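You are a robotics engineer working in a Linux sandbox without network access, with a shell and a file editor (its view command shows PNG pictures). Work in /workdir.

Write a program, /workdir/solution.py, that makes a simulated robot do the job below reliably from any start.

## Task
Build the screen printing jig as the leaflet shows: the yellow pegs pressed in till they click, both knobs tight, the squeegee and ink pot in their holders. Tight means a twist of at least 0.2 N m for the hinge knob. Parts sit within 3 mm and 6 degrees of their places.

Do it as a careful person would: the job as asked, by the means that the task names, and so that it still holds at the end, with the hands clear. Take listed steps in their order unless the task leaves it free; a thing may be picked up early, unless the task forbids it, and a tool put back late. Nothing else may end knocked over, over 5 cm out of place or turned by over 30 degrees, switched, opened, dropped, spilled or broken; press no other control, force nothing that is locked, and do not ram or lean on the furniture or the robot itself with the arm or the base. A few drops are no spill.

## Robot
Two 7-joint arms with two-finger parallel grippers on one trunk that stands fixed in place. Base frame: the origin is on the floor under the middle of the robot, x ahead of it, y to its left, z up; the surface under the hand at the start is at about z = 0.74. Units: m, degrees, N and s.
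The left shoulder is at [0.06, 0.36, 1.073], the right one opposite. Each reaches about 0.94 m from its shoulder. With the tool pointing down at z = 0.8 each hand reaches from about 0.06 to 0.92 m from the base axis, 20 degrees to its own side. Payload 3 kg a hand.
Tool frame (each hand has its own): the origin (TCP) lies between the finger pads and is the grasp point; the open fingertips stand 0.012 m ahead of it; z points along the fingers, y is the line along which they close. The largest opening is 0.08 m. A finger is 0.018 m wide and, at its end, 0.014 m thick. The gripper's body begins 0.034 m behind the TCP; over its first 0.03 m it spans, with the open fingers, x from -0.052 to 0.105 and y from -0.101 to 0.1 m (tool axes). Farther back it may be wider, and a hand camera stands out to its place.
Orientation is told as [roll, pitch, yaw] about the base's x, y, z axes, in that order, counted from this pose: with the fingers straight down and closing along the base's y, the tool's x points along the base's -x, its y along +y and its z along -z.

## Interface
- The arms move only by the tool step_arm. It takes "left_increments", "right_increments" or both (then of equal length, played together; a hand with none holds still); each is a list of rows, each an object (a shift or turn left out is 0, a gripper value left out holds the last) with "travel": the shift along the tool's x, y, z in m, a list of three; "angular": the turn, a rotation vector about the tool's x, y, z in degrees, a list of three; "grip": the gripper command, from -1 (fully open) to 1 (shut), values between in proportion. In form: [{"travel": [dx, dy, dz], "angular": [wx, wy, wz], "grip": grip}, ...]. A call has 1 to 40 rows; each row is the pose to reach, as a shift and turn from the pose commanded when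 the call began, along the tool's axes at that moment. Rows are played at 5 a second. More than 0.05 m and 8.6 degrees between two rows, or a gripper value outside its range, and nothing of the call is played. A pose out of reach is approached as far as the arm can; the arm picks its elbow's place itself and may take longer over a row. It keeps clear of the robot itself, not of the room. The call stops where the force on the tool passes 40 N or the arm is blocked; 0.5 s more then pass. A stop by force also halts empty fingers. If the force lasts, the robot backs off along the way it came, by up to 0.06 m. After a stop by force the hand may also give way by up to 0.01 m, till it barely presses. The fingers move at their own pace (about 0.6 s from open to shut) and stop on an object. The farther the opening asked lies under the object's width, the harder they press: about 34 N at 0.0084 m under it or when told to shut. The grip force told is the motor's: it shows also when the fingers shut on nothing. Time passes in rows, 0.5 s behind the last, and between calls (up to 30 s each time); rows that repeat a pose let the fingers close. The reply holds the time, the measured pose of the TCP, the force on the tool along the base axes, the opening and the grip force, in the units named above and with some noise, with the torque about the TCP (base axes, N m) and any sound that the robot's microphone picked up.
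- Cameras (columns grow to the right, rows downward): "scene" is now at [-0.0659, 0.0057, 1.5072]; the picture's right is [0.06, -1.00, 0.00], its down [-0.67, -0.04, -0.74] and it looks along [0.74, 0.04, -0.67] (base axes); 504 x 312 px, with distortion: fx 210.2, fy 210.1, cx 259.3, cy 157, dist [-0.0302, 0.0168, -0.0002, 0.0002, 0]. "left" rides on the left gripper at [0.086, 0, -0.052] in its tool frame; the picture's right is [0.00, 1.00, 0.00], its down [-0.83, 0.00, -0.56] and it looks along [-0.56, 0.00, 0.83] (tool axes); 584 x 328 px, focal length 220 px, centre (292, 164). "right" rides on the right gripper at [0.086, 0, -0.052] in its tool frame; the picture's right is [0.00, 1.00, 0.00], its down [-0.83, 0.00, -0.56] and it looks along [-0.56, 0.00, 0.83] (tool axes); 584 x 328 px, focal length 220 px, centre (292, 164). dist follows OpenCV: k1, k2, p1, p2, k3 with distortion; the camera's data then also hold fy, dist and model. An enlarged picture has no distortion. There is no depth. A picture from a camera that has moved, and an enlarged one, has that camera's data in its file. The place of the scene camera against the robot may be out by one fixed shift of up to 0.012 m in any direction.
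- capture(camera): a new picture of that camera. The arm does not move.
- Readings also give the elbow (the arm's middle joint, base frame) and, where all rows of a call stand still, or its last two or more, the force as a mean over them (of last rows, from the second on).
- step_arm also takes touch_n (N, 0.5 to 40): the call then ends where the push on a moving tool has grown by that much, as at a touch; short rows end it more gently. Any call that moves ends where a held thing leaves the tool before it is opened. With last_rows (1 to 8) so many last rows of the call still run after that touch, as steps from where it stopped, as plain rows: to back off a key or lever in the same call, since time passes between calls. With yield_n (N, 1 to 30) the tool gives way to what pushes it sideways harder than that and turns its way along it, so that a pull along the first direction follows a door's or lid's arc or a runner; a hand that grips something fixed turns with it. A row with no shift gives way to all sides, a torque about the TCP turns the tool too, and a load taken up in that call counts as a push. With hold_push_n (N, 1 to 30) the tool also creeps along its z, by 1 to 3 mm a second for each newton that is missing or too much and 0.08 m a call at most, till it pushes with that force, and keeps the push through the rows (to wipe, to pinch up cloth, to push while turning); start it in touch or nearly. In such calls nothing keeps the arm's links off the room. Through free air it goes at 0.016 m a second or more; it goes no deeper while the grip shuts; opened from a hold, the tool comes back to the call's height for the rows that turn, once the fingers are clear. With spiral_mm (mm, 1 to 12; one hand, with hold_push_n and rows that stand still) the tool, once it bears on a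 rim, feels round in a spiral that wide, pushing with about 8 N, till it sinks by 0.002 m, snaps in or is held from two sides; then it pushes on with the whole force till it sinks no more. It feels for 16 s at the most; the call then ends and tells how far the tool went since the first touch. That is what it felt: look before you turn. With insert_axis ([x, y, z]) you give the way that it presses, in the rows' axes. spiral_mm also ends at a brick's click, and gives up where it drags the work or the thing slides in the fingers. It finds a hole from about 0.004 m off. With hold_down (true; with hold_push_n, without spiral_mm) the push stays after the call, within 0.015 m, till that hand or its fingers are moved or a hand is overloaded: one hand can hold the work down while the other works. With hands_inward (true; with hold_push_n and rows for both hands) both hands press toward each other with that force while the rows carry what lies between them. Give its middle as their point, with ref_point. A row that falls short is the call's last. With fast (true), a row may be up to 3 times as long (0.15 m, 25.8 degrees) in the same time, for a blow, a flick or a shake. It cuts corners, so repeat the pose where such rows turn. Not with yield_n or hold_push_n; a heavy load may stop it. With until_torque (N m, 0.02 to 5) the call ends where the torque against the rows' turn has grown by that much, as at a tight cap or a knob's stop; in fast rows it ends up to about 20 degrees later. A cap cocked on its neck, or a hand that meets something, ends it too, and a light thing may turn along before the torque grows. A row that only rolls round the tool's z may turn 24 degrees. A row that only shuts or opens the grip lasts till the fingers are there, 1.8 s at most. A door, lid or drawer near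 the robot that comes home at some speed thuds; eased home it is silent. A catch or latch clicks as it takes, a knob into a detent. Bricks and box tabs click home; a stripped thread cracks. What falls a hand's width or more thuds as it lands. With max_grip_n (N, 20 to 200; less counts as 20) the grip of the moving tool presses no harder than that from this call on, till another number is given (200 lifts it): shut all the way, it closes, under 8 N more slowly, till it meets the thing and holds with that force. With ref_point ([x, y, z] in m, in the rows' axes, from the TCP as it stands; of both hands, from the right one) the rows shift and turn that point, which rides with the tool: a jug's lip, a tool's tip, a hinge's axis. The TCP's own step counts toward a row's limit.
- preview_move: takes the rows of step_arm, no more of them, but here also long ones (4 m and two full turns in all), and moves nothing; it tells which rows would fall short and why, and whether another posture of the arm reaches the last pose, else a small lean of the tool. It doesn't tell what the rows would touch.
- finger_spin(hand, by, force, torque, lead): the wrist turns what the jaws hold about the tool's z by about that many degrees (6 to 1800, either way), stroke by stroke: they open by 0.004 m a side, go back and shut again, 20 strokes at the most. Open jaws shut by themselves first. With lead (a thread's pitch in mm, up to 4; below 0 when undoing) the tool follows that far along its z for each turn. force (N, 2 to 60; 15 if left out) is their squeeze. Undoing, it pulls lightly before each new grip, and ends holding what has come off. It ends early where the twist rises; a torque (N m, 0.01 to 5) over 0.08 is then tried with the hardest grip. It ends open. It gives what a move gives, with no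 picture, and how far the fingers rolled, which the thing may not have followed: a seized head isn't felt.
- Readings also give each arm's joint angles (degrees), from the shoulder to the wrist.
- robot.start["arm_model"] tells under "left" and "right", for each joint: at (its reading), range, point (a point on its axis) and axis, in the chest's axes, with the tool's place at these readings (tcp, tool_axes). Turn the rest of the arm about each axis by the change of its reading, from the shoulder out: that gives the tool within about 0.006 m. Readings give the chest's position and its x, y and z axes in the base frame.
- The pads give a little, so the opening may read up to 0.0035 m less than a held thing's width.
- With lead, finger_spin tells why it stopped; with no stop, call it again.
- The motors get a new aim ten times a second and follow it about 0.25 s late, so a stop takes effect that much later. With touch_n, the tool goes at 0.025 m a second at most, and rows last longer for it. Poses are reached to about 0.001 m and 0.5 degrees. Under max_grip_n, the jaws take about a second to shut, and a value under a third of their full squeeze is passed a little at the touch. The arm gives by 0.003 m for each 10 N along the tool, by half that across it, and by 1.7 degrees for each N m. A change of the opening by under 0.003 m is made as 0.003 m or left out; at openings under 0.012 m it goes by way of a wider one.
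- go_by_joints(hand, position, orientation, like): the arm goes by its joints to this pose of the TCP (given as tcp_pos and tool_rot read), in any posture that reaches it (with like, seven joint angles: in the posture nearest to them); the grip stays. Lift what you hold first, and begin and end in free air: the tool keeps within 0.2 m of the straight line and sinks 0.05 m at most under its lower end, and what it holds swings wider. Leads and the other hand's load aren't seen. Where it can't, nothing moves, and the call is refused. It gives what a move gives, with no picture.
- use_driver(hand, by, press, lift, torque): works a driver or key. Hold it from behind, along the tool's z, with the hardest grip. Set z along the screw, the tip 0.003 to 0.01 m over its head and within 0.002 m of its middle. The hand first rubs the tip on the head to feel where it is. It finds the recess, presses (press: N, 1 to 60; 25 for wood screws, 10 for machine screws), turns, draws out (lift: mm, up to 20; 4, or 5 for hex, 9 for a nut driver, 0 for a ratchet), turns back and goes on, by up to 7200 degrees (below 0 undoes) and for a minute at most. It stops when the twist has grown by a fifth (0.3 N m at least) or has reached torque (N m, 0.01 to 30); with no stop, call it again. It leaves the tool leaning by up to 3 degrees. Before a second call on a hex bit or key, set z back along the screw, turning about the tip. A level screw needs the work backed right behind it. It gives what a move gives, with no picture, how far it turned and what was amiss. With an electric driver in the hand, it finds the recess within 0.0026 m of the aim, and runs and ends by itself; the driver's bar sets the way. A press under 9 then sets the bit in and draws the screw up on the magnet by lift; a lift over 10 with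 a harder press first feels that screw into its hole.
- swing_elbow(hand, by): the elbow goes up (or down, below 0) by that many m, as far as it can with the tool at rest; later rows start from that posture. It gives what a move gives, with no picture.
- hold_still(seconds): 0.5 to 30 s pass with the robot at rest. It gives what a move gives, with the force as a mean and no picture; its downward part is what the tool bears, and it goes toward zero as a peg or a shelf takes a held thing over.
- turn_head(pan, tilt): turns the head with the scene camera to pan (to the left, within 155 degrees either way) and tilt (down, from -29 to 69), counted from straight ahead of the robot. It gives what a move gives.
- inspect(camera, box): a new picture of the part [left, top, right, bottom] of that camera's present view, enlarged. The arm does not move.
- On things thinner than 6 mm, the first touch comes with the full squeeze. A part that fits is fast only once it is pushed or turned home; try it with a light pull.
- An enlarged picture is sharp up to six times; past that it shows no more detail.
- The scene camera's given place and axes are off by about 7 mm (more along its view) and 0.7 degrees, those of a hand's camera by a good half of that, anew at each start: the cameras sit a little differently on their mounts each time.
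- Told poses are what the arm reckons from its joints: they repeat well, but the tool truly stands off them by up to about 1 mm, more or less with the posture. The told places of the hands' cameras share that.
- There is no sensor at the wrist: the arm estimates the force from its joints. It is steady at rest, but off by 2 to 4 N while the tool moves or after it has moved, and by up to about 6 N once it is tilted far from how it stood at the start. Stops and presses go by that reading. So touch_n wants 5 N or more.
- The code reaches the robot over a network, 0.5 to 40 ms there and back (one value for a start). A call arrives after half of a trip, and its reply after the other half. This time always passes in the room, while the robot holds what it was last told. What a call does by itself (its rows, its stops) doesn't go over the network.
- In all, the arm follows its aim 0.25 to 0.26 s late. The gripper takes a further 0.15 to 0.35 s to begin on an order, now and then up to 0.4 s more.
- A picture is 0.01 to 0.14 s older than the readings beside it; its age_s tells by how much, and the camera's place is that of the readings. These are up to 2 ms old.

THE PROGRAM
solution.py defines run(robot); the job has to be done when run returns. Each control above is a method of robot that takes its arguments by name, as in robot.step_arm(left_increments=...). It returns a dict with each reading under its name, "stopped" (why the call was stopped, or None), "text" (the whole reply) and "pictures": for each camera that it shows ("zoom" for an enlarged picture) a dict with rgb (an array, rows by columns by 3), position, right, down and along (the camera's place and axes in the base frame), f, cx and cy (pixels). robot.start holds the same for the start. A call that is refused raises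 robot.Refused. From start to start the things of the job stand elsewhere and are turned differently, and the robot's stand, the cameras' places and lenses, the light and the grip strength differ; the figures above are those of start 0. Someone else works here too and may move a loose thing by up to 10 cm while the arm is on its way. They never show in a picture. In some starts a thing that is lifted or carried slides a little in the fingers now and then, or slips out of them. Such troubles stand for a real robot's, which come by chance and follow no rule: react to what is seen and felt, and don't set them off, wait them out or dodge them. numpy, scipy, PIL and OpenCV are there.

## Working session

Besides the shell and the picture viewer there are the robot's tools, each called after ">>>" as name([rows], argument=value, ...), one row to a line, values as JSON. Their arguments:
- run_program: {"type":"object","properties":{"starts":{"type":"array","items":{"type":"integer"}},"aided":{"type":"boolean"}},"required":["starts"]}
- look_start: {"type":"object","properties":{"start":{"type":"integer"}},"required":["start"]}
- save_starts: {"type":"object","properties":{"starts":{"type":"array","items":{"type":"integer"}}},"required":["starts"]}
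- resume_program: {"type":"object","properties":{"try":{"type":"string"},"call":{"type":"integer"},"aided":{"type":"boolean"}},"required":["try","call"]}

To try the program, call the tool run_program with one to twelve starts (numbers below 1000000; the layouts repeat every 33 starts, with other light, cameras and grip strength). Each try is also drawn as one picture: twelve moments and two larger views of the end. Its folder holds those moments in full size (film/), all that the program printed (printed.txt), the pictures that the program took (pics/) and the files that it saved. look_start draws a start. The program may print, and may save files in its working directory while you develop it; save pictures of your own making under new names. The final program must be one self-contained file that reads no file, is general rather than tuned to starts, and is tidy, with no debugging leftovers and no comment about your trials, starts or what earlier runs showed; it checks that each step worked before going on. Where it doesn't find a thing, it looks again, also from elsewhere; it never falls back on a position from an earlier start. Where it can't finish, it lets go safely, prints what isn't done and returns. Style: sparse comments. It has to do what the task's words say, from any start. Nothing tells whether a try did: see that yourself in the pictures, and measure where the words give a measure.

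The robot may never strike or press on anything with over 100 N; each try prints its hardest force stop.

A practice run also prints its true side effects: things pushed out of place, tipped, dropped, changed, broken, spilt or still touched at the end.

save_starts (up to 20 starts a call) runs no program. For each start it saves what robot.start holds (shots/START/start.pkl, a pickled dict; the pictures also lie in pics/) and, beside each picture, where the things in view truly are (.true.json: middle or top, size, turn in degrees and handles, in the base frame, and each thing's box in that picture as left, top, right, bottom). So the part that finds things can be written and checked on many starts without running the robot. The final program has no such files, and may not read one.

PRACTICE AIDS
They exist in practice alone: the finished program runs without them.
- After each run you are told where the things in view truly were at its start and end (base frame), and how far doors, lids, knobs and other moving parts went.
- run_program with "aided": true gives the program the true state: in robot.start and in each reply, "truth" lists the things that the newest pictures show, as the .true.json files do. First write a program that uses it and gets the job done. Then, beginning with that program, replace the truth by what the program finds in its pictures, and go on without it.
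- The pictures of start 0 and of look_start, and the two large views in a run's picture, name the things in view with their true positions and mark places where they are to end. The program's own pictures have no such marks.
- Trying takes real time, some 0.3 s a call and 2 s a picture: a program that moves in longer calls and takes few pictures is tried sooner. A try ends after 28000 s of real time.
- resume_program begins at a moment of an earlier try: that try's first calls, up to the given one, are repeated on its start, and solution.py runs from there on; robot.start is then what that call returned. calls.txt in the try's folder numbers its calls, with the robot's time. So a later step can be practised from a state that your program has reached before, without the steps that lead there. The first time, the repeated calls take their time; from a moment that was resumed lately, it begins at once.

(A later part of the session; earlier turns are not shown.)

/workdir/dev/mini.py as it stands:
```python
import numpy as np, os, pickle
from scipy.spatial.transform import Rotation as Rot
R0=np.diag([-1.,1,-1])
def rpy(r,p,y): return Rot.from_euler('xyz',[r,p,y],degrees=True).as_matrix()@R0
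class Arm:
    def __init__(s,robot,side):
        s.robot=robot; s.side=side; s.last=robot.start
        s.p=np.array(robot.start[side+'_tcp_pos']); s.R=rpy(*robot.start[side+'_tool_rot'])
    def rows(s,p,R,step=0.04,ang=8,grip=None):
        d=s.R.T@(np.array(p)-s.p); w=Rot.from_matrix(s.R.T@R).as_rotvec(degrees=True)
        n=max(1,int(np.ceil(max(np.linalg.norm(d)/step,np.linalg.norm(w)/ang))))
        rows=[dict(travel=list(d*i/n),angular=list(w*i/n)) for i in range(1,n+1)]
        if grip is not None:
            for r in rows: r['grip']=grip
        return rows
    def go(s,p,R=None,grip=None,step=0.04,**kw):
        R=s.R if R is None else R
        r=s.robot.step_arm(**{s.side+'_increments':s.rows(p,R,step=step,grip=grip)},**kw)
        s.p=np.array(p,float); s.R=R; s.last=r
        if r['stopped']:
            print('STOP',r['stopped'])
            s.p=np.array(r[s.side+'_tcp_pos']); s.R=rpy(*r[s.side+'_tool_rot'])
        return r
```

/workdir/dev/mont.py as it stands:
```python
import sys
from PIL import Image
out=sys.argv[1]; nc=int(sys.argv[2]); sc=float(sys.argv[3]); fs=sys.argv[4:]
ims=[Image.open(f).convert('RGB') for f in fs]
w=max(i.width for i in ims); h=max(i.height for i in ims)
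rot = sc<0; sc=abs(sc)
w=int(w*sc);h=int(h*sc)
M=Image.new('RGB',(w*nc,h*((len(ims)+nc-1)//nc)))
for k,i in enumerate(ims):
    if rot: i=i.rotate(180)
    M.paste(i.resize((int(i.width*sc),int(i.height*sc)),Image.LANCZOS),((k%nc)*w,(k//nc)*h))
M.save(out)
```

View /tmp/m2.png

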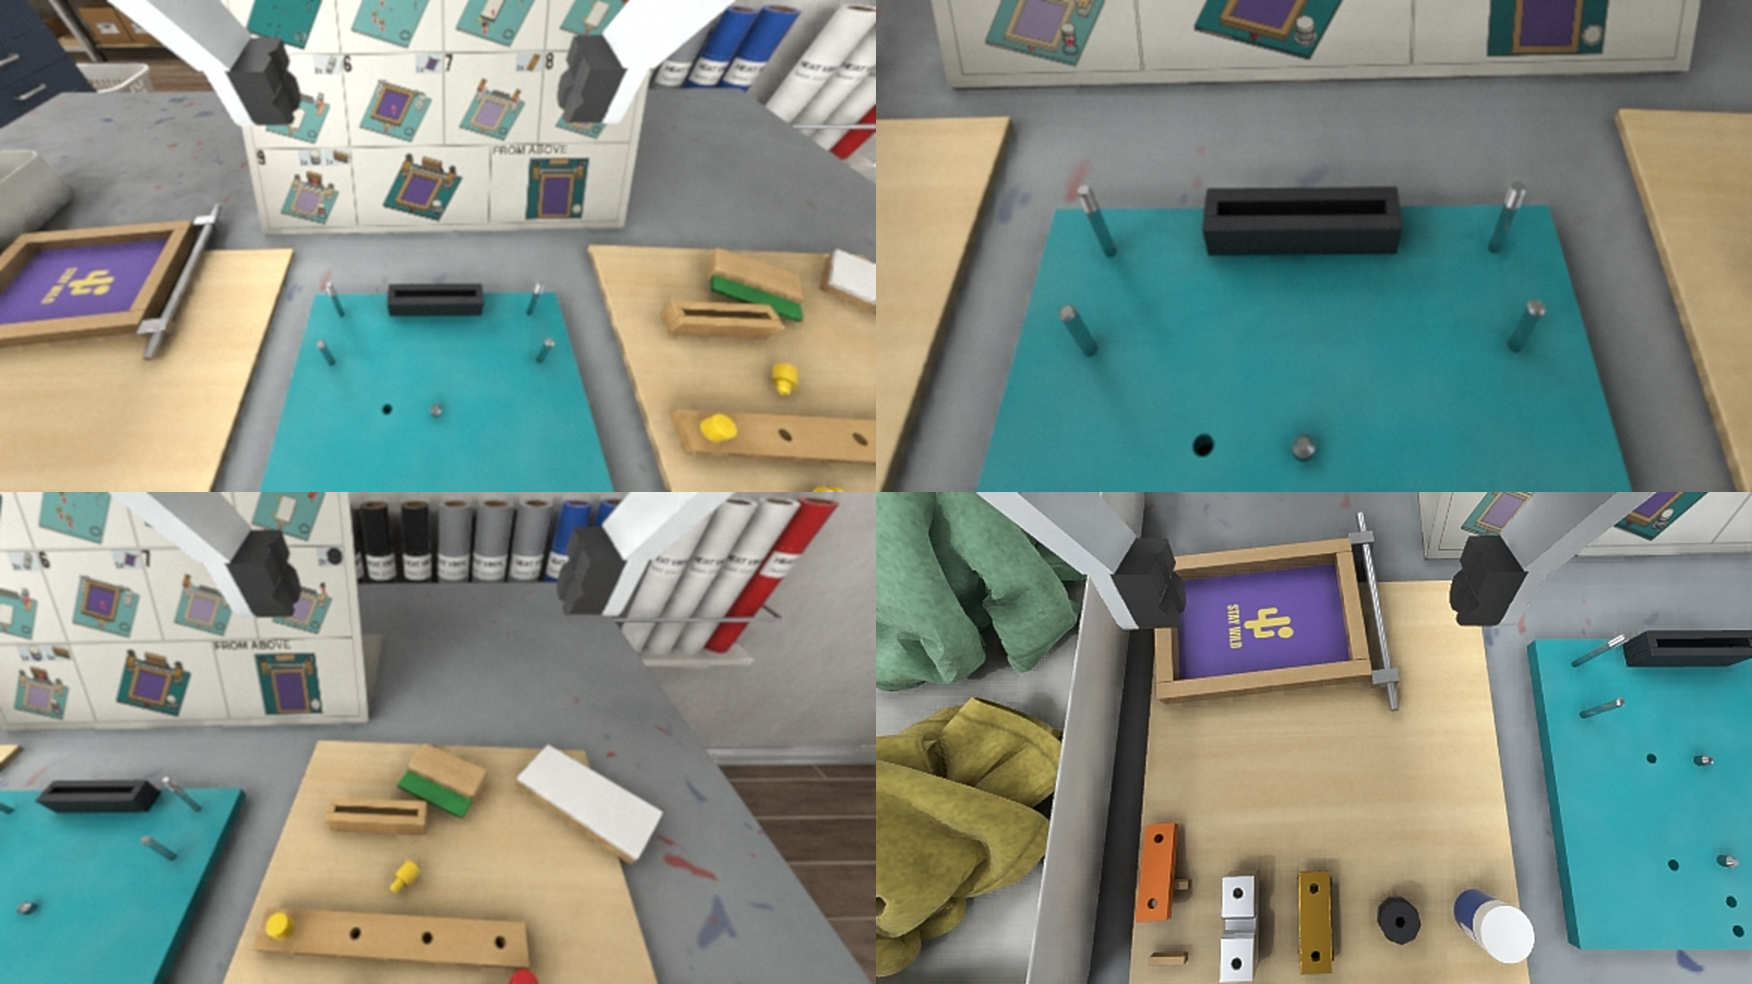

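View /tmp/m.png

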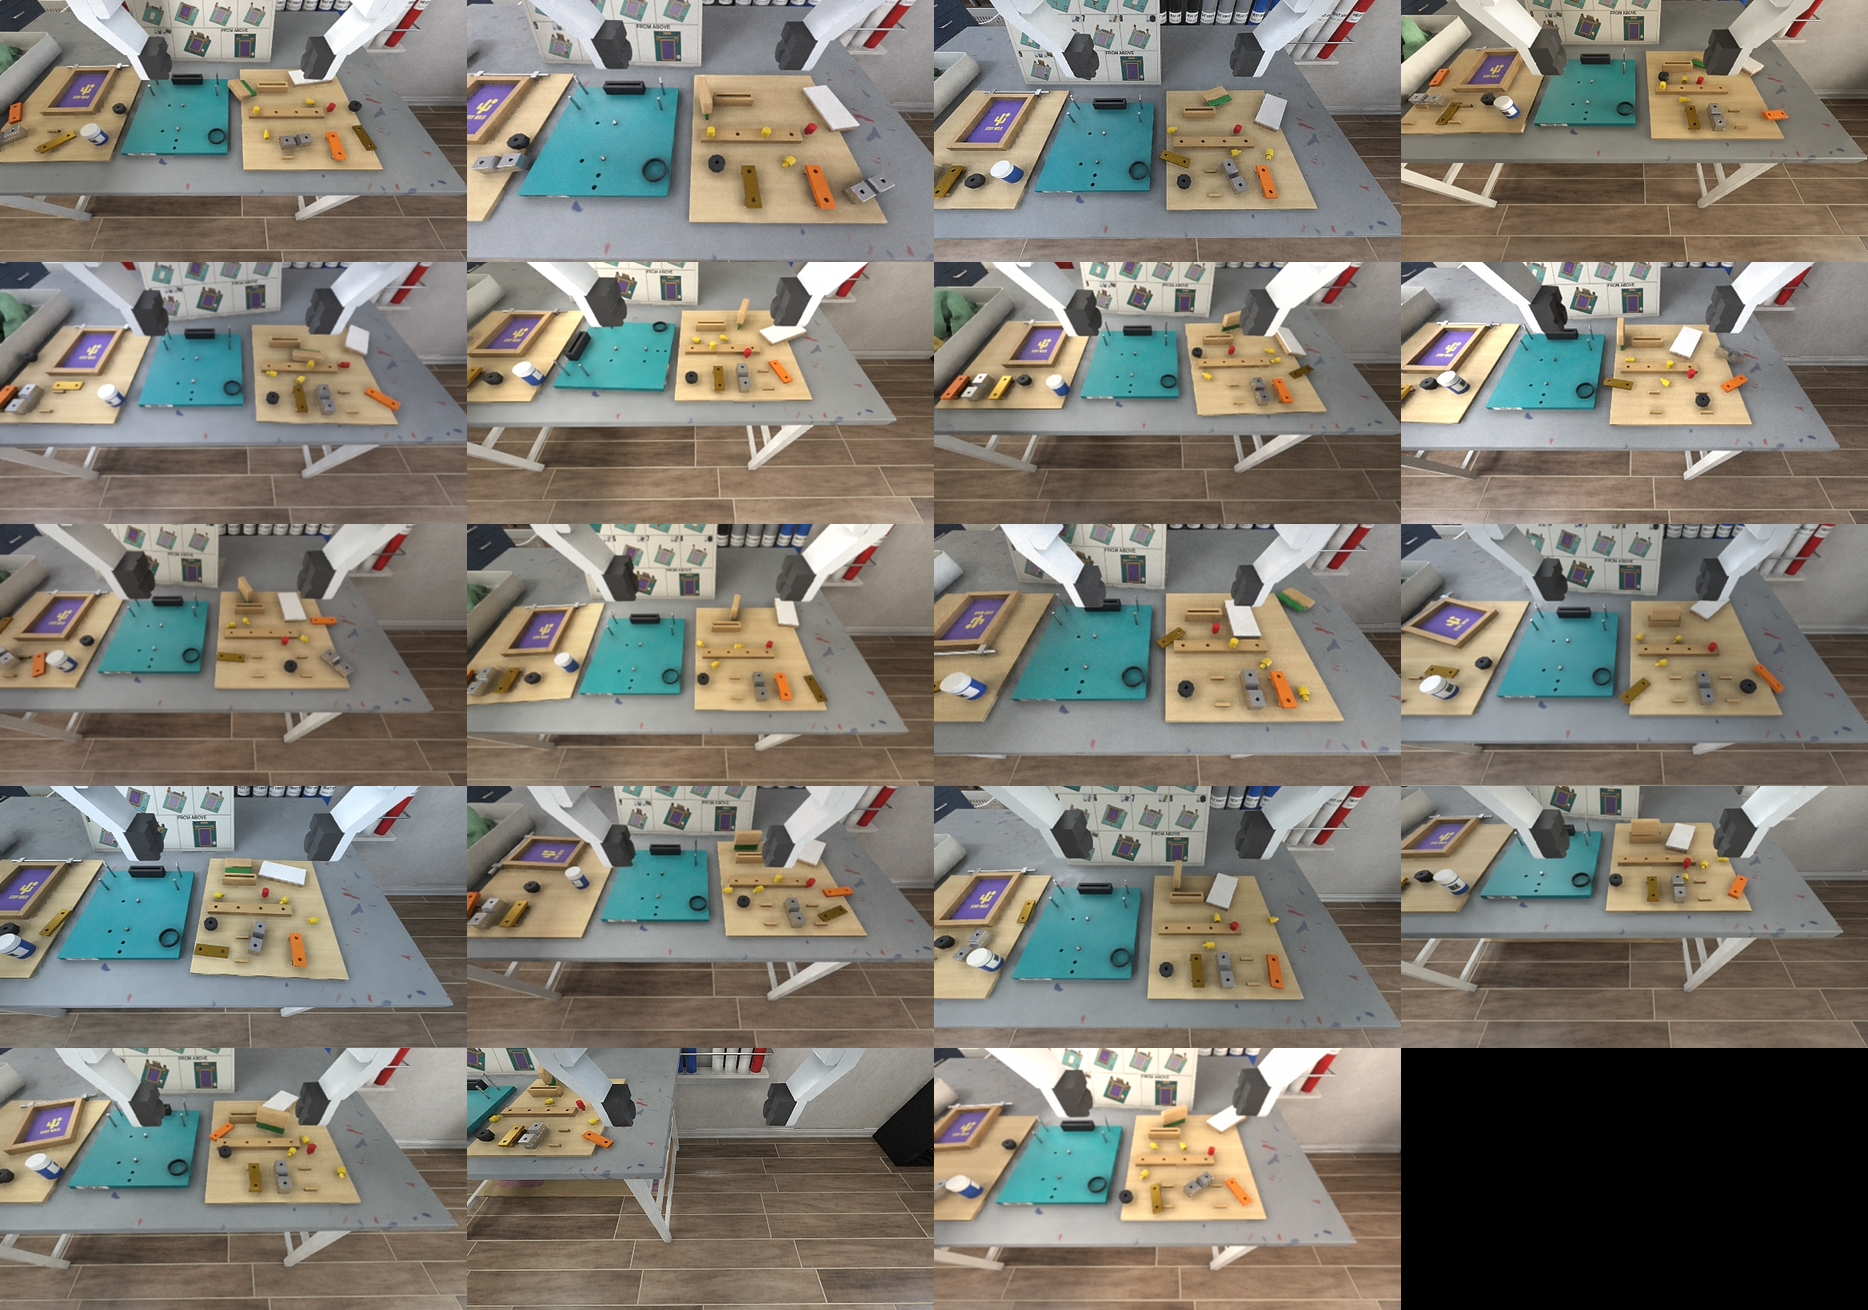

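```bash
cd /workdir; cat > /tmp/a.py <<'E'
import pickle,json,glob,numpy as np
np.set_printoptions(precision=4,suppress=True,linewidth=200)
for i in range(20):
    s=pickle.load(open(f'shots/{i}/start.pkl','rb'))
    print(i,s['chest position'],s['left_tcp_pos'],s['left_tool_rot'],s['right_tcp_pos'],s['right_tool_rot'],s['head pan, tilt'],[(c,p['rgb'].shape[:2],p['f'],p['cx'],p['cy'],'dist' in p) for c,p in s['pictures'].items()])
E
python3 /tmp/a.py
cat dev/mini.py - > solution.py <<'E'
def run(robot):
    a=Arm(robot,'right'); b=Arm(robot,'left')
    for x,y in ((0.83,-0.135),(0.83,0.035),(0.88,-0.065)):
        r=robot.preview_move(right_increments=a.rows([x,y,0.81],R0,step=1,ang=400))
        print(x,y,r['text'],[k for k in r])
    a.go([0.55,-0.12,1.0],rpy(0,0,0))
    b.go([0.55,0.15,1.0],rpy(-55,0,0)@np.eye(3))
    b.go([0.55,0.12,1.02],Rot.from_euler('z',-90,degrees=True).as_matrix()@rpy(0,-56,0))
    print(b.last['text'])
    r=robot.capture(camera='left')
    robot.inspect(camera='left',box=[146,82,438,246])
    a.go([0.55,-0.12,1.0],rpy(0,0,90))
    robot.inspect(camera='left',box=[146,82,438,246])
    a.go([0.55,-0.12,1.0],rpy(0,0,0),grip=1)
    robot.inspect(camera='left',box=[219,123,365,205])
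    r=robot.capture(camera='right')
    robot.inspect(camera='right',box=[219,220,365,302])
E
```

```text
0 [0.0, 0.0, 1.0729] [0.4864, 0.2749, 1.0402] [0.1, 0.1, 0.0] [0.642, -0.2242, 1.0537] [0.0, 0.0, 0.0] [3.3, 42.4] [('scene', (312, 504), 210.2, 259.3, 157.0, True), ('right', (328, 584), 220.0, 292.0, 164.0, False), ('left', (328, 584), 220.0, 292.0, 164.0, False)]
1 [-0.0, 0.0, 1.073] [0.608, 0.2253, 1.0357] [0.0, 0.0, 0.0] [0.5275, -0.1812, 1.0379] [0.0, 0.0, 0.0] [-2.1, 43.4] [('scene', (312, 504), 226.1, 259.3, 157.0, True), ('right', (328, 584), 220.0, 292.0, 164.0, False), ('left', (328, 584), 220.0, 292.0, 164.0, False)]
2 [-0.0002, -0.0001, 1.0729] [0.482, 0.1953, 1.0715] [0.0, 0.0, 0.0] [0.6277, -0.1671, 0.987] [0.0, 0.0, -0.1] [-2.4, 44.8] [('scene', (312, 504), 229.1, 259.3, 157.0, True), ('right', (328, 584), 220.0, 292.0, 164.0, False), ('left', (328, 584), 220.0, 292.0, 164.0, False)]
3 [-0.0, -0.0, 1.073] [0.5965, 0.1759, 1.0064] [0.0, 0.0, 0.0] [0.598, -0.2513, 1.0564] [0.0, 0.0, -0.1] [0.3, 45.4] [('scene', (312, 504), 241.7, 259.3, 157.0, True), ('right', (328, 584), 220.0, 292.0, 164.0, False), ('left', (328, 584), 220.0, 292.0, 164.0, False)]
4 [-0.0001, -0.0001, 1.073] [0.4957, 0.1888, 0.9957] [0.0, -0.1, -0.1] [0.5116, -0.2626, 1.0213] [0.0, 0.0, 0.0] [-6.8, 41.6] [('scene', (312, 504), 270.8, 259.3, 157.0, True), ('right', (328, 584), 220.0, 292.0, 164.0, False), ('left', (328, 584), 220.0, 292.0, 164.0, False)]
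5 [0.0, 0.0001, 1.0729] [0.5624, 0.3053, 1.0883] [0.0, 0.0, -0.1] [0.5034, -0.1476, 1.0335] [0.0, 0.0, -0.1] [-0.4, 45.8] [('scene', (312, 504), 219.3, 259.3, 157.0, True), ('right', (328, 584), 220.0, 292.0, 164.0, False), ('left', (328, 584), 220.0, 292.0, 164.0, False)]
6 [0.0, -0.0001, 1.073] [0.5335, 0.2552, 1.0091] [0.0, 0.0, 0.0] [0.5197, -0.2014, 1.0164] [-0.1, -0.1, 0.2] [-0.3, 42.9] [('scene', (312, 504), 235.2, 259.3, 157.0, True), ('right', (328, 584), 220.0, 292.0, 164.0, False), ('left', (328, 584), 220.0, 292.0, 164.0, False)]
7 [-0.0001, -0.0, 1.0729] [0.5721, 0.1786, 1.0205] [0.0, 0.0, 0.0] [0.5258, -0.2406, 1.0474] [0.0, 0.0, 0.1] [-6.6, 42.9] [('scene', (312, 504), 210.7, 259.3, 157.0, True), ('right', (328, 584), 220.0, 292.0, 164.0, False), ('left', (328, 584), 220.0, 292.0, 164.0, False)]
8 [-0.0, 0.0, 1.073] [0.5845, 0.25, 1.0511] [0.0, 0.0, 0.0] [0.567, -0.3017, 1.0302] [0.0, 0.0, 0.0] [-8.6, 44.6] [('scene', (312, 504), 201.4, 259.3, 157.0, True), ('right', (328, 584), 220.0, 292.0, 164.0, False), ('left', (328, 584), 220.0, 292.0, 164.0, False)]
9 [0.0002, 0.0002, 1.073] [0.6462, 0.2278, 1.0736] [0.0, -0.1, -0.1] [0.5046, -0.2873, 1.0503] [0.0, -0.1, -0.1] [-4.8, 44.8] [('scene', (312, 504), 234.8, 259.3, 157.0, True), ('right', (328, 584), 220.0, 292.0, 164.0, False), ('left', (328, 584), 220.0, 292.0, 164.0, False)]
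10 [0.0, -0.0001, 1.073] [0.573, 0.1861, 1.0376] [0.0, 0.0, -0.1] [0.5431, -0.2177, 1.0812] [0.0, 0.0, -0.1] [-2.2, 44.6] [('scene', (312, 504), 247.0, 259.3, 157.0, True), ('right', (328, 584), 220.0, 292.0, 164.0, False), ('left', (328, 584), 220.0, 292.0, 164.0, False)]
11 [0.0001, 0.0, 1.0729] [0.6146, 0.2906, 1.0507] [0.0, 0.0, 0.1] [0.5943, -0.2041, 0.9837] [0.0, 0.0, 0.0] [-5.0, 45.6] [('scene', (312, 504), 258.9, 259.3, 157.0, True), ('right', (328, 584), 220.0, 292.0, 164.0, False), ('left', (328, 584), 220.0, 292.0, 164.0, False)]
12 [0.0, -0.0001, 1.0729] [0.528, 0.2682, 1.0723] [0.0, 0.0, 0.0] [0.574, -0.1064, 1.0307] [0.1, -0.1, 0.0] [4.6, 44.5] [('scene', (312, 504), 200.0, 259.3, 157.0, True), ('right', (328, 584), 220.0, 292.0, 164.0, False), ('left', (328, 584), 220.0, 292.0, 164.0, False)]
13 [0.0001, -0.0001, 1.073] [0.4733, 0.2019, 1.0845] [-0.2, 0.0, -0.1] [0.573, -0.2686, 1.0238] [0.1, 0.0, -0.1] [0.3, 45.2] [('scene', (312, 504), 252.4, 259.3, 157.0, True), ('right', (328, 584), 220.0, 292.0, 164.0, False), ('left', (328, 584), 220.0, 292.0, 164.0, False)]
14 [0.0, 0.0, 1.0729] [0.5821, 0.1892, 1.0455] [0.0, -0.1, -0.1] [0.4948, -0.1945, 1.0071] [0.0, 0.0, 0.0] [-7.8, 45.2] [('scene', (312, 504), 258.1, 259.3, 157.0, True), ('right', (328, 584), 220.0, 292.0, 164.0, False), ('left', (328, 584), 220.0, 292.0, 164.0, False)]
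15 [0.0002, 0.0, 1.0729] [0.5794, 0.2405, 1.087] [0.0, 0.0, -0.1] [0.6005, -0.1349, 1.0541] [0.1, 0.0, -0.1] [3.4, 45.3] [('scene', (312, 504), 231.2, 259.3, 157.0, True), ('right', (328, 584), 220.0, 292.0, 164.0, False), ('left', (328, 584), 220.0, 292.0, 164.0, False)]
16 [0.0002, 0.0, 1.0729] [0.5876, 0.1308, 1.0509] [0.1, 0.0, -0.3] [0.5033, -0.3125, 0.9818] [0.0, 0.0, -0.1] [-3.3, 42.0] [('scene', (312, 504), 241.0, 259.3, 157.0, True), ('right', (328, 584), 220.0, 292.0, 164.0, False), ('left', (328, 584), 220.0, 292.0, 164.0, False)]
17 [0.0001, -0.0001, 1.0731] [0.5529, 0.1455, 0.9823] [0.0, 0.0, 0.0] [0.5181, -0.3504, 0.985] [0.0, 0.0, 0.0] [-6.0, 44.8] [('scene', (312, 504), 263.2, 259.3, 157.0, True), ('right', (328, 584), 220.0, 292.0, 164.0, False), ('left', (328, 584), 220.0, 292.0, 164.0, False)]
18 [0.0, 0.0001, 1.0729] [0.5223, 0.1944, 1.0528] [0.0, 0.1, 0.0] [0.4544, -0.7307, 0.9834] [0.0, 0.0, 0.0] [-2.0, 42.1] [('scene', (312, 504), 212.9, 259.3, 157.0, True), ('right', (328, 584), 220.0, 292.0, 164.0, False), ('left', (328, 584), 220.0, 292.0, 164.0, False)]
19 [-0.0001, -0.0001, 1.0729] [0.5209, 0.2115, 1.0424] [0.0, 0.0, 0.0] [0.5347, -0.2921, 1.0336] [-0.1, 0.0, 0.0] [0.2, 43.6] [('scene', (312, 504), 209.3, 259.3, 157.0, True), ('right', (328, 584), 220.0, 292.0, 164.0, False), ('left', (328, 584), 220.0, 292.0, 164.0, False)]
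```

>>> run_program(starts=[0])

```text
start 0: the program ran to its end; ended at 13 s after 14 calls; force stops 0; side effects: none; picture: runs/005_start0/film.png
truly, at the start (base frame, m): printing jig base middle [0.732, 0.05, 0.771], turned -90.0 degrees; screen bumper middle [0.697, -0.305, 0.761], turned 44.0 degrees; tag platen middle [0.837, -0.389, 0.755], turned -44.0 degrees; hinge shim middle [0.667, 0.469, 0.758], turned 94.0 degrees; hinge block middle [0.632, 0.407, 0.759], turned -89.0 degrees; keeper plate middle [0.633, 0.354, 0.759], turned -89.0 degrees; hinge shim middle [0.627, -0.356, 0.752], turned 115.0 degrees; hinge block middle [0.629, -0.251, 0.759], turned -94.0 degrees; keeper plate middle [0.633, -0.198, 0.759], turned -94.0 degrees; tag screen middle [0.873, 0.39, 0.756], turned -173.0 degrees; tag squeegee middle [0.858, -0.257, 0.757], turned 60.0 degrees; sealed ink pot middle [0.635, 0.235, 0.77], turned -89.0 degrees; register peg middle [0.731, -0.144, 0.763], turned -94.0 degrees; register peg middle [0.691, -0.2, 0.755], turned -155.0 degrees; register peg middle [0.767, -0.225, 0.755], turned 49.0 degrees; hinge knob middle [0.634, 0.295, 0.757], turned -89.0 degrees
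truly, at the end (base frame, m): printing jig base middle [0.732, 0.05, 0.771], turned -90.0 degrees; screen bumper middle [0.697, -0.305, 0.761], turned 44.0 degrees; tag platen middle [0.837, -0.389, 0.755], turned -44.0 degrees; hinge shim middle [0.667, 0.469, 0.758], turned 94.0 degrees; hinge block middle [0.632, 0.407, 0.759], turned -89.0 degrees; keeper plate middle [0.633, 0.354, 0.759], turned -89.0 degrees; hinge shim middle [0.627, -0.356, 0.752], turned 115.0 degrees; hinge block middle [0.629, -0.251, 0.759], turned -94.0 degrees; keeper plate middle [0.633, -0.198, 0.759], turned -94.0 degrees; tag screen middle [0.873, 0.39, 0.756], turned -173.0 degrees; tag squeegee middle [0.858, -0.257, 0.757], turned 60.0 degrees; sealed ink pot middle [0.635, 0.235, 0.77], turned -89.0 degrees; register peg middle [0.731, -0.144, 0.763], turned -94.0 degrees; register peg middle [0.691, -0.2, 0.755], turned -155.0 degrees; register peg middle [0.767, -0.225, 0.755], turned 49.0 degrees; hinge knob middle [0.634, 0.295, 0.757], turned -89.0 degrees
0.83 -0.135 every row is in reach ['stopped', 'text', 'every row is in reach', 'pictures']
0.83 0.035 right hand would fall short: row 1 (row 1: the arm is stretched; short by 0.082 m and 0.0 degrees; no clear posture reaches the last pose from here) ['stopped', 'text', 'right hand would fall short', 'pictures']
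0.88 -0.065 right hand would fall short: row 1 (row 1: the arm is stretched; short by 0.086 m and 0.0 degrees; no clear posture reaches the last pose from here) ['stopped', 'text', 'right hand would fall short', 'pictures']
time_s: 6.4
left_tcp_pos: [0.5496, 0.1197, 1.0202]
left_tool_rot: [0.4, -56.2, -90.4]
left_ft_force: [1.9, 2.1, -2.6]
left_torque: [-0.53, -0.08, -0.1]
left_grip_width: 0.0799
left_finger_force: 0.2
left_joint angles: [13.3, 2.3, -0.3, 131.8, 71.7, 58.5, -125.2]
left_elbow: [0.1532, 0.338, 1.385]
right_tcp_pos: [0.5498, -0.12, 1.0002]
right_tool_rot: [0.0, 0.0, 0.0]
right_ft_force: [-2.2, -0.9, -2.3]
right_torque: [-0.02, -0.15, -0.07]
right_grip_width: 0.0799
right_finger_force: 0.0
right_joint angles: [15.8, 4.3, 10.4, 124.3, -1.0, 51.5, 26.8]
right_elbow: [0.1569, -0.317, 1.382]
left joints allow a turn about the tool's z of: [80.0, -240.0]
chest position: [0.0, 0.0, 1.0729]
chest axes: [[1.0, 0.0, 0.0], [0.0, 1.0, 0.0], [0.0, 0.0, 1.0]]
head pan, tilt: [3.3, 42.4]
```

```bash
cd /workdir; P=runs/005_start0/pics;  python3 dev/mont.py /tmp/m2.png 2 -1.4 $(ls $P/*.png | grep -v 000_)
```

```text
(no output)
```

View /tmp/m2.png

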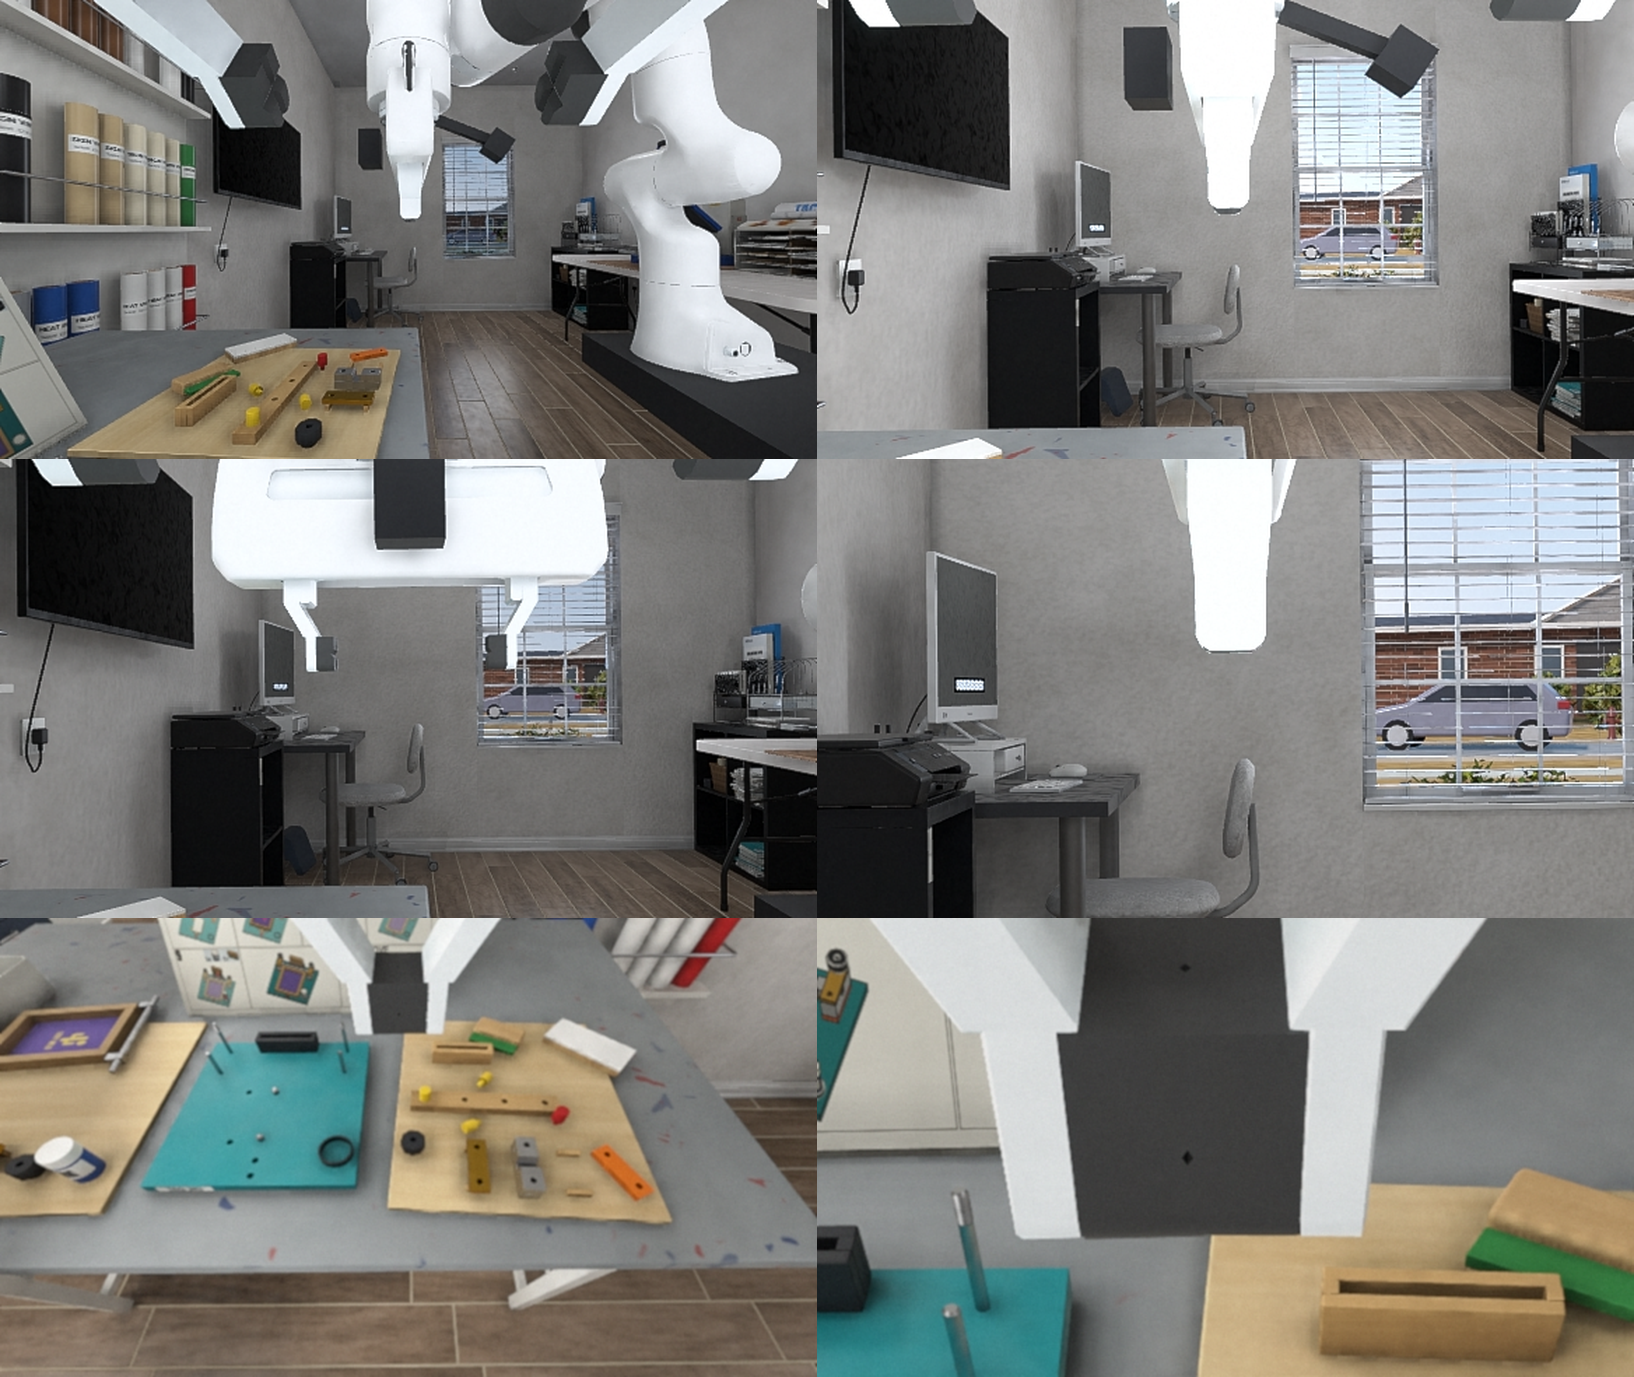

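```bash
cd /workdir
cat dev/mini.py - > solution.py <<'E'
CAM=np.array([0.086,0,-0.052]); AL=np.array([-0.5629,0,0.8265])
def look(robot,a,pt,yaw,pitch,dist,zoom):
    R=Rot.from_euler('z',yaw,degrees=True).as_matrix()@rpy(0,pitch,0)
    p=np.array(pt)-R@AL*dist-R@CAM
    if np.linalg.norm(p-a.p)>0.1:
        a.go([a.p[0],a.p[1],max(a.p[2],0.9)])
        a.go([p[0],p[1],max(p[2],0.9)],R)
    r=a.go(p,R)
    if 'short' in r['text']: print(pt,yaw,r['text'])
    robot.hold_still(seconds=0.5)
    w,h=292/zoom,164/zoom
    return robot.inspect(camera=a.side,box=[292-w,164-h,292+w,164+h])
def run(robot):
    import time
    t=time.time()
    a=Arm(robot,'right'); b=Arm(robot,'left')
    b.go([0.5,0.45,1.05])
    for yaw,pitch in ((0,0),(60,0),(-50,0),(0,-20),(110,0),(20,20)):
        r=look(robot,a,[0.73,0.05,0.752],yaw,pitch,0.28,1.2)
    print(r)
    for pt in ([0.66,0.05,0.752],[0.66,-0.03,0.752],[0.81,-0.035,0.775],[0.83,0.05,0.765],[0.75,0.06,0.752]):
        for yaw,pitch in ((0,-10),(70,-5)):
            look(robot,a,pt,yaw,pitch,0.2,3)
    for pt,z in (([0.697,-0.305,0.761],5),([0.837,-0.389,0.755],2),([0.627,-0.356,0.752],3),([0.629,-0.251,0.759],3),([0.633,-0.198,0.759],3),([0.858,-0.257,0.757],2.5),([0.691,-0.2,0.755],5),([0.662,-0.128,0.757],5),([0.725,-0.22,0.755],1.5)):
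        for yaw,pitch in ((0,-15),(75,0),(-60,0)):
            look(robot,a,pt,yaw,pitch,0.18,z)
    a.go([0.5,-0.3,1.05],R0)
    for pt,z in (([0.873,0.39,0.756],1.3),([0.635,0.235,0.77],3),([0.632,0.407,0.759],3)):
        for yaw,pitch in ((0,-15),(50,-5),(-60,-5)):
            look(robot,b,pt,yaw,pitch,0.22,z)
    for yaw,pitch in ((0,0),(-60,0),(50,0),(0,-20),(-110,0),(-20,20)):
        r=look(robot,b,[0.73,0.05,0.752],yaw,pitch,0.28,1.2)
    print(time.time()-t)
E
```

```text
(no output)
```

>>> run_program(starts=[0], aided=true)

```text
start 0: the program ran to its end; ended at 258 s after 220 calls; force stops 1, the hardest at 42 N; side effects: none; picture: runs/006_start0/film.png
truly, at the start (base frame, m): printing jig base middle [0.732, 0.05, 0.771], turned -90.0 degrees; screen bumper middle [0.697, -0.305, 0.761], turned 44.0 degrees; tag platen middle [0.837, -0.389, 0.755], turned -44.0 degrees; hinge shim middle [0.667, 0.469, 0.758], turned 94.0 degrees; hinge block middle [0.632, 0.407, 0.759], turned -89.0 degrees; keeper plate middle [0.633, 0.354, 0.759], turned -89.0 degrees; hinge shim middle [0.627, -0.356, 0.752], turned 115.0 degrees; hinge block middle [0.629, -0.251, 0.759], turned -94.0 degrees; keeper plate middle [0.633, -0.198, 0.759], turned -94.0 degrees; tag screen middle [0.873, 0.39, 0.756], turned -173.0 degrees; tag squeegee middle [0.858, -0.257, 0.757], turned 60.0 degrees; sealed ink pot middle [0.635, 0.235, 0.77], turned -89.0 degrees; register peg middle [0.731, -0.144, 0.763], turned -94.0 degrees; register peg middle [0.691, -0.2, 0.755], turned -155.0 degrees; register peg middle [0.767, -0.225, 0.755], turned 49.0 degrees; hinge knob middle [0.634, 0.295, 0.757], turned -89.0 degrees
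truly, at the end (base frame, m): printing jig base middle [0.732, 0.05, 0.771], turned -90.0 degrees; screen bumper middle [0.697, -0.305, 0.761], turned 44.0 degrees; tag platen middle [0.837, -0.389, 0.755], turned -44.0 degrees; hinge shim middle [0.667, 0.469, 0.758], turned 94.0 degrees; hinge block middle [0.632, 0.407, 0.759], turned -89.0 degrees; keeper plate middle [0.633, 0.354, 0.759], turned -89.0 degrees; hinge shim middle [0.626, -0.356, 0.752], turned 115.0 degrees; hinge block middle [0.649, -0.253, 0.759], turned -107.0 degrees; keeper plate middle [0.633, -0.198, 0.759], turned -94.0 degrees; tag screen middle [0.873, 0.39, 0.756], turned -173.0 degrees; tag squeegee middle [0.858, -0.257, 0.757], turned 60.0 degrees; sealed ink pot middle [0.635, 0.235, 0.77], turned -89.0 degrees; register peg middle [0.731, -0.144, 0.763], turned -94.0 degrees; register peg middle [0.691, -0.2, 0.755], turned -155.0 degrees; register peg middle [0.767, -0.225, 0.755], turned 49.0 degrees; hinge knob middle [0.634, 0.295, 0.757], turned -89.0 degrees
.5, 77.5, 26.6, 27.2, -7.9, 64.7, -35.0]
right_elbow: [0.365, -0.2431, 1.0689]
right hand out of reach, approached as far as the arm can: row 1 (row 1: the arm is stretched; short by 0.005 m and 7.0 degrees)
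right joints allow a turn about the tool's z of: [160.0, -180.0]
chest position: [0.0, 0.0, 1.0729]
chest axes: [[1.0, 0.0, 0.0], [0.0, 1.0, 0.0], [0.0, 0.0, 1.0]]
head pan, tilt: [3.3, 42.4]
[0.83, 0.05, 0.765] 70 time_s: 55.2
left_tcp_pos: [0.4995, 0.4499, 1.0495]
left_tool_rot: [0.0, 0.1, 0.0]
left_ft_force: [1.5, 1.7, -1.6]
left_torque: [-0.38, 0.15, 0.26]
left_grip_width: 0.0799
left_finger_force: 0.0
left_joint angles: [-4.7, -15.6, -6.6, 139.0, -2.2, 56.6, -9.9]
left_elbow: [0.0531, 0.3689, 1.399]
right_tcp_pos: [0.8274, 0.0222, 0.8809]
right_tool_rot: [10.8, -19.6, 42.0]
right_ft_force: [-1.8, -1.4, -0.2]
right_torque: [-0.05, 0.01, 0.0]
right_grip_width: 0.0799
right_finger_force: 0.0
right_joint angles: [17.3, 79.2, 24.3, 25.1, -7.1, 62.6, -22.3]
right_elbow: [0.3599, -0.2308, 1.058]
right hand out of reach, approached as far as the arm can: row 1 (row 1: the arm is stretched; short by 0.008 m and 8.0 degrees)
right joints allow a turn about the tool's z of: [140.0, -190.0]
chest position: [0.0, 0.0, 1.0729]
chest axes: [[1.0, 0.0, 0.0], [0.0, 1.0, 0.0], [0.0, 0.0, 1.0]]
head pan, tilt: [3.3, 42.4]
STOP stopped in row 2 (right hand): the force on the tool passed its limit at 42 N (the readings are from after the stop); the commanded pose is now the measured one
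[0.73, 0.05, 0.752] -20 time_s: 257.0
left_tcp_pos: [0.725, 0.0577, 0.9442]
left_tool_rot: [-1.4, 18.5, -28.1]
left_ft_force: [1.6, 1.1, 0.9]
left_torque: [-0.26, 0.16, -0.04]
left_grip_width: 0.0799
left_finger_force: 0.0
left_joint angles: [22.5, 67.2, 6.7, 27.9, -5.6, 103.5, -2.2]
left_elbow: [0.3551, 0.228, 1.1199]
left hand out of reach, approached as far as the arm can: row 12 (row 12: the arm is stretched; short by 0.006 m and 8.0 degrees)
right_tcp_pos: [0.4983, -0.3, 1.0483]
right_tool_rot: [0.3, -0.5, 0.1]
right_ft_force: [-1.9, -2.2, -0.6]
right_torque: [0.08, -0.1, 0.04]
right_grip_width: 0.0799
right_finger_force: 0.0
right_joint angles: [-23.3, -19.3, 29.7, 140.3, 11.7, 56.7, -1.4]
right_elbow: [0.0419, -0.308, 1.395]
left joints allow a turn about the tool's z of: [210.0, -120.0]
chest position: [-0.0002, 0.0, 1.0729]
chest axes: [[1.0, 0.0, 0.0002], [0.0, 1.0, 0.0], [-0.0002, 0.0, 1.0]]
head pan, tilt: [3.3, 42.4]
stops so far: 1, the hardest at 42 N
222.24913573265076
```

```bash
cd /workdir; R=runs/006_start0; grep -n -A3 "STOP" $R/printed.txt | cut -c1-200; grep -n "^\[0" $R/printed.txt | cut -c1-80; head -c 2500 $R/printed.txt | tail -c 1800; echo; ls $R/pics/*zoom.png | wc -l; ls $R/pics | head -12; cat $R/pics/$(ls $R/pics | grep zoom.json | head -1); python3 dev/mont.py /tmp/m.png 4 -0.8 $(ls $R/pics/*zoom.png | sed -n 1,16p);  python3 dev/mont.py /tmp/m2.png 3 -1 $(ls $R/pics/*zoom.png | sed -n 17,31p)
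```

```text
138:STOP stopped in row 2 (right hand): the force on the tool passed its limit at 42 N (the readings are from after the stop); the commanded pose is now the measured one
139-[0.73, 0.05, 0.752] -20 time_s: 257.0
140-left_tcp_pos: [0.725, 0.0577, 0.9442]
141-left_tool_rot: [-1.4, 18.5, -28.1]
1:[0.73, 0.05, 0.752] 20 time_s: 27.5
72:[0.81, -0.035, 0.775] 0 time_s: 47.6
94:[0.81, -0.035, 0.775] 70 time_s: 49.6
116:[0.83, 0.05, 0.765] 70 time_s: 55.2
139:[0.73, 0.05, 0.752] -20 time_s: 257.0
etched; short by 0.003 m and 4.0 degrees)
right joints allow a turn about the tool's z of: [170.0, -160.0]
chest position: [-0.0001, 0.0, 1.0729]
chest axes: [[1.0, 0.0, 0.0], [0.0, 1.0, 0.0], [0.0, 0.0, 1.0]]
head pan, tilt: [3.3, 42.4]
{'stopped': None, 'text': '1.20 times; it has an f, cx and cy of its own', '1.20 times; it has an f, cx and cy of its own': '', 'truth': [{'name': 'printing jig base', 'centre': [0.732, 0.05, 0.771], 'size': [0.23, 0.24, 0.063], 'yaw': -90.0, 'tilt': 0, 'foot_top_z': [0.74, 0.803]}, {'name': 'screen bumper', 'centre': [0.697, -0.305, 0.761], 'size': [0.016, 0.016, 0.026], 'yaw': 44.0, 'tilt': 0, 'foot_top_z': [0.748, 0.774]}, {'name': 'tag platen', 'centre': [0.837, -0.389, 0.755], 'size': [0.056, 0.114, 0.014], 'yaw': -44.0, 'tilt': 0, 'foot_top_z': [0.748, 0.762]}, {'name': 'hinge shim', 'centre': [0.667, 0.469, 0.758], 'size': [0.022, 0.066, 0.008], 'yaw': 94.0, 'tilt': 11, 'foot_top_z': [0.748, 0.769]}, {'name': 'hinge block', 'centre': [0.632, 0.407, 0.759], 'size': [0.022, 0.066, 0.022], 'yaw': -89.0, 'tilt': 0, 'foot_top_z': [0.748, 0.77]}, {'name': 'keeper plate', 'centre': [0.633, 0.354, 0.759], 'size': [0.022, 0.066, 0.006], 'yaw': -89.0, 'tilt': 0, 'foot_top_z': [0.756, 0.762]}, {'name': 'hinge shim', 'centre': [0.627, -0.356, 0.752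], 'size': [0.022, 0.066, 0.008], 'yaw': 115.0, 'tilt': 0, 'foot_top_z': [0.748, 0.756]}, {'name': 'hinge block', 'centre': [0.629, -0.251, 0.759], 'size': [0.022, 0.066, 0.022], 'yaw': -94.0, 'tilt': 0, 'foot_top_z': [0.748, 0.77]}, {'name': 'keeper plate', 'centre': [0.633, -0.198, 0.759], 'size': [0.022, 0.066, 0.006], 'yaw': -94.0, 'tilt': 0, 'foot_top_z': [0.756, 0.762]}, {'name': 'tag screen', 'centre': [0.873, 0.39, 0.756], 'size': [0.19, 0.197, 0.016], 'yaw': -173.0, 'tilt': 0, 'foot_top_z'
58
000_left.json
000_left.png
000_right.json
000_right.png
000_scene.json
000_scene.png
007_zoom.json
007_zoom.png
010_zoom.json
010_zoom.png
017_zoom.json
017_zoom.png
{"position": [0.5716, 0.0502, 0.9833], "right": [0.0016, 1.0, 0.0002], "down": [0.8265, -0.0014, 0.5629], "along": [0.5629, -0.0008, -0.8265], "f": 263.9, "cx": 292.0, "cy": 164.0, "age_s": 0.069}
```

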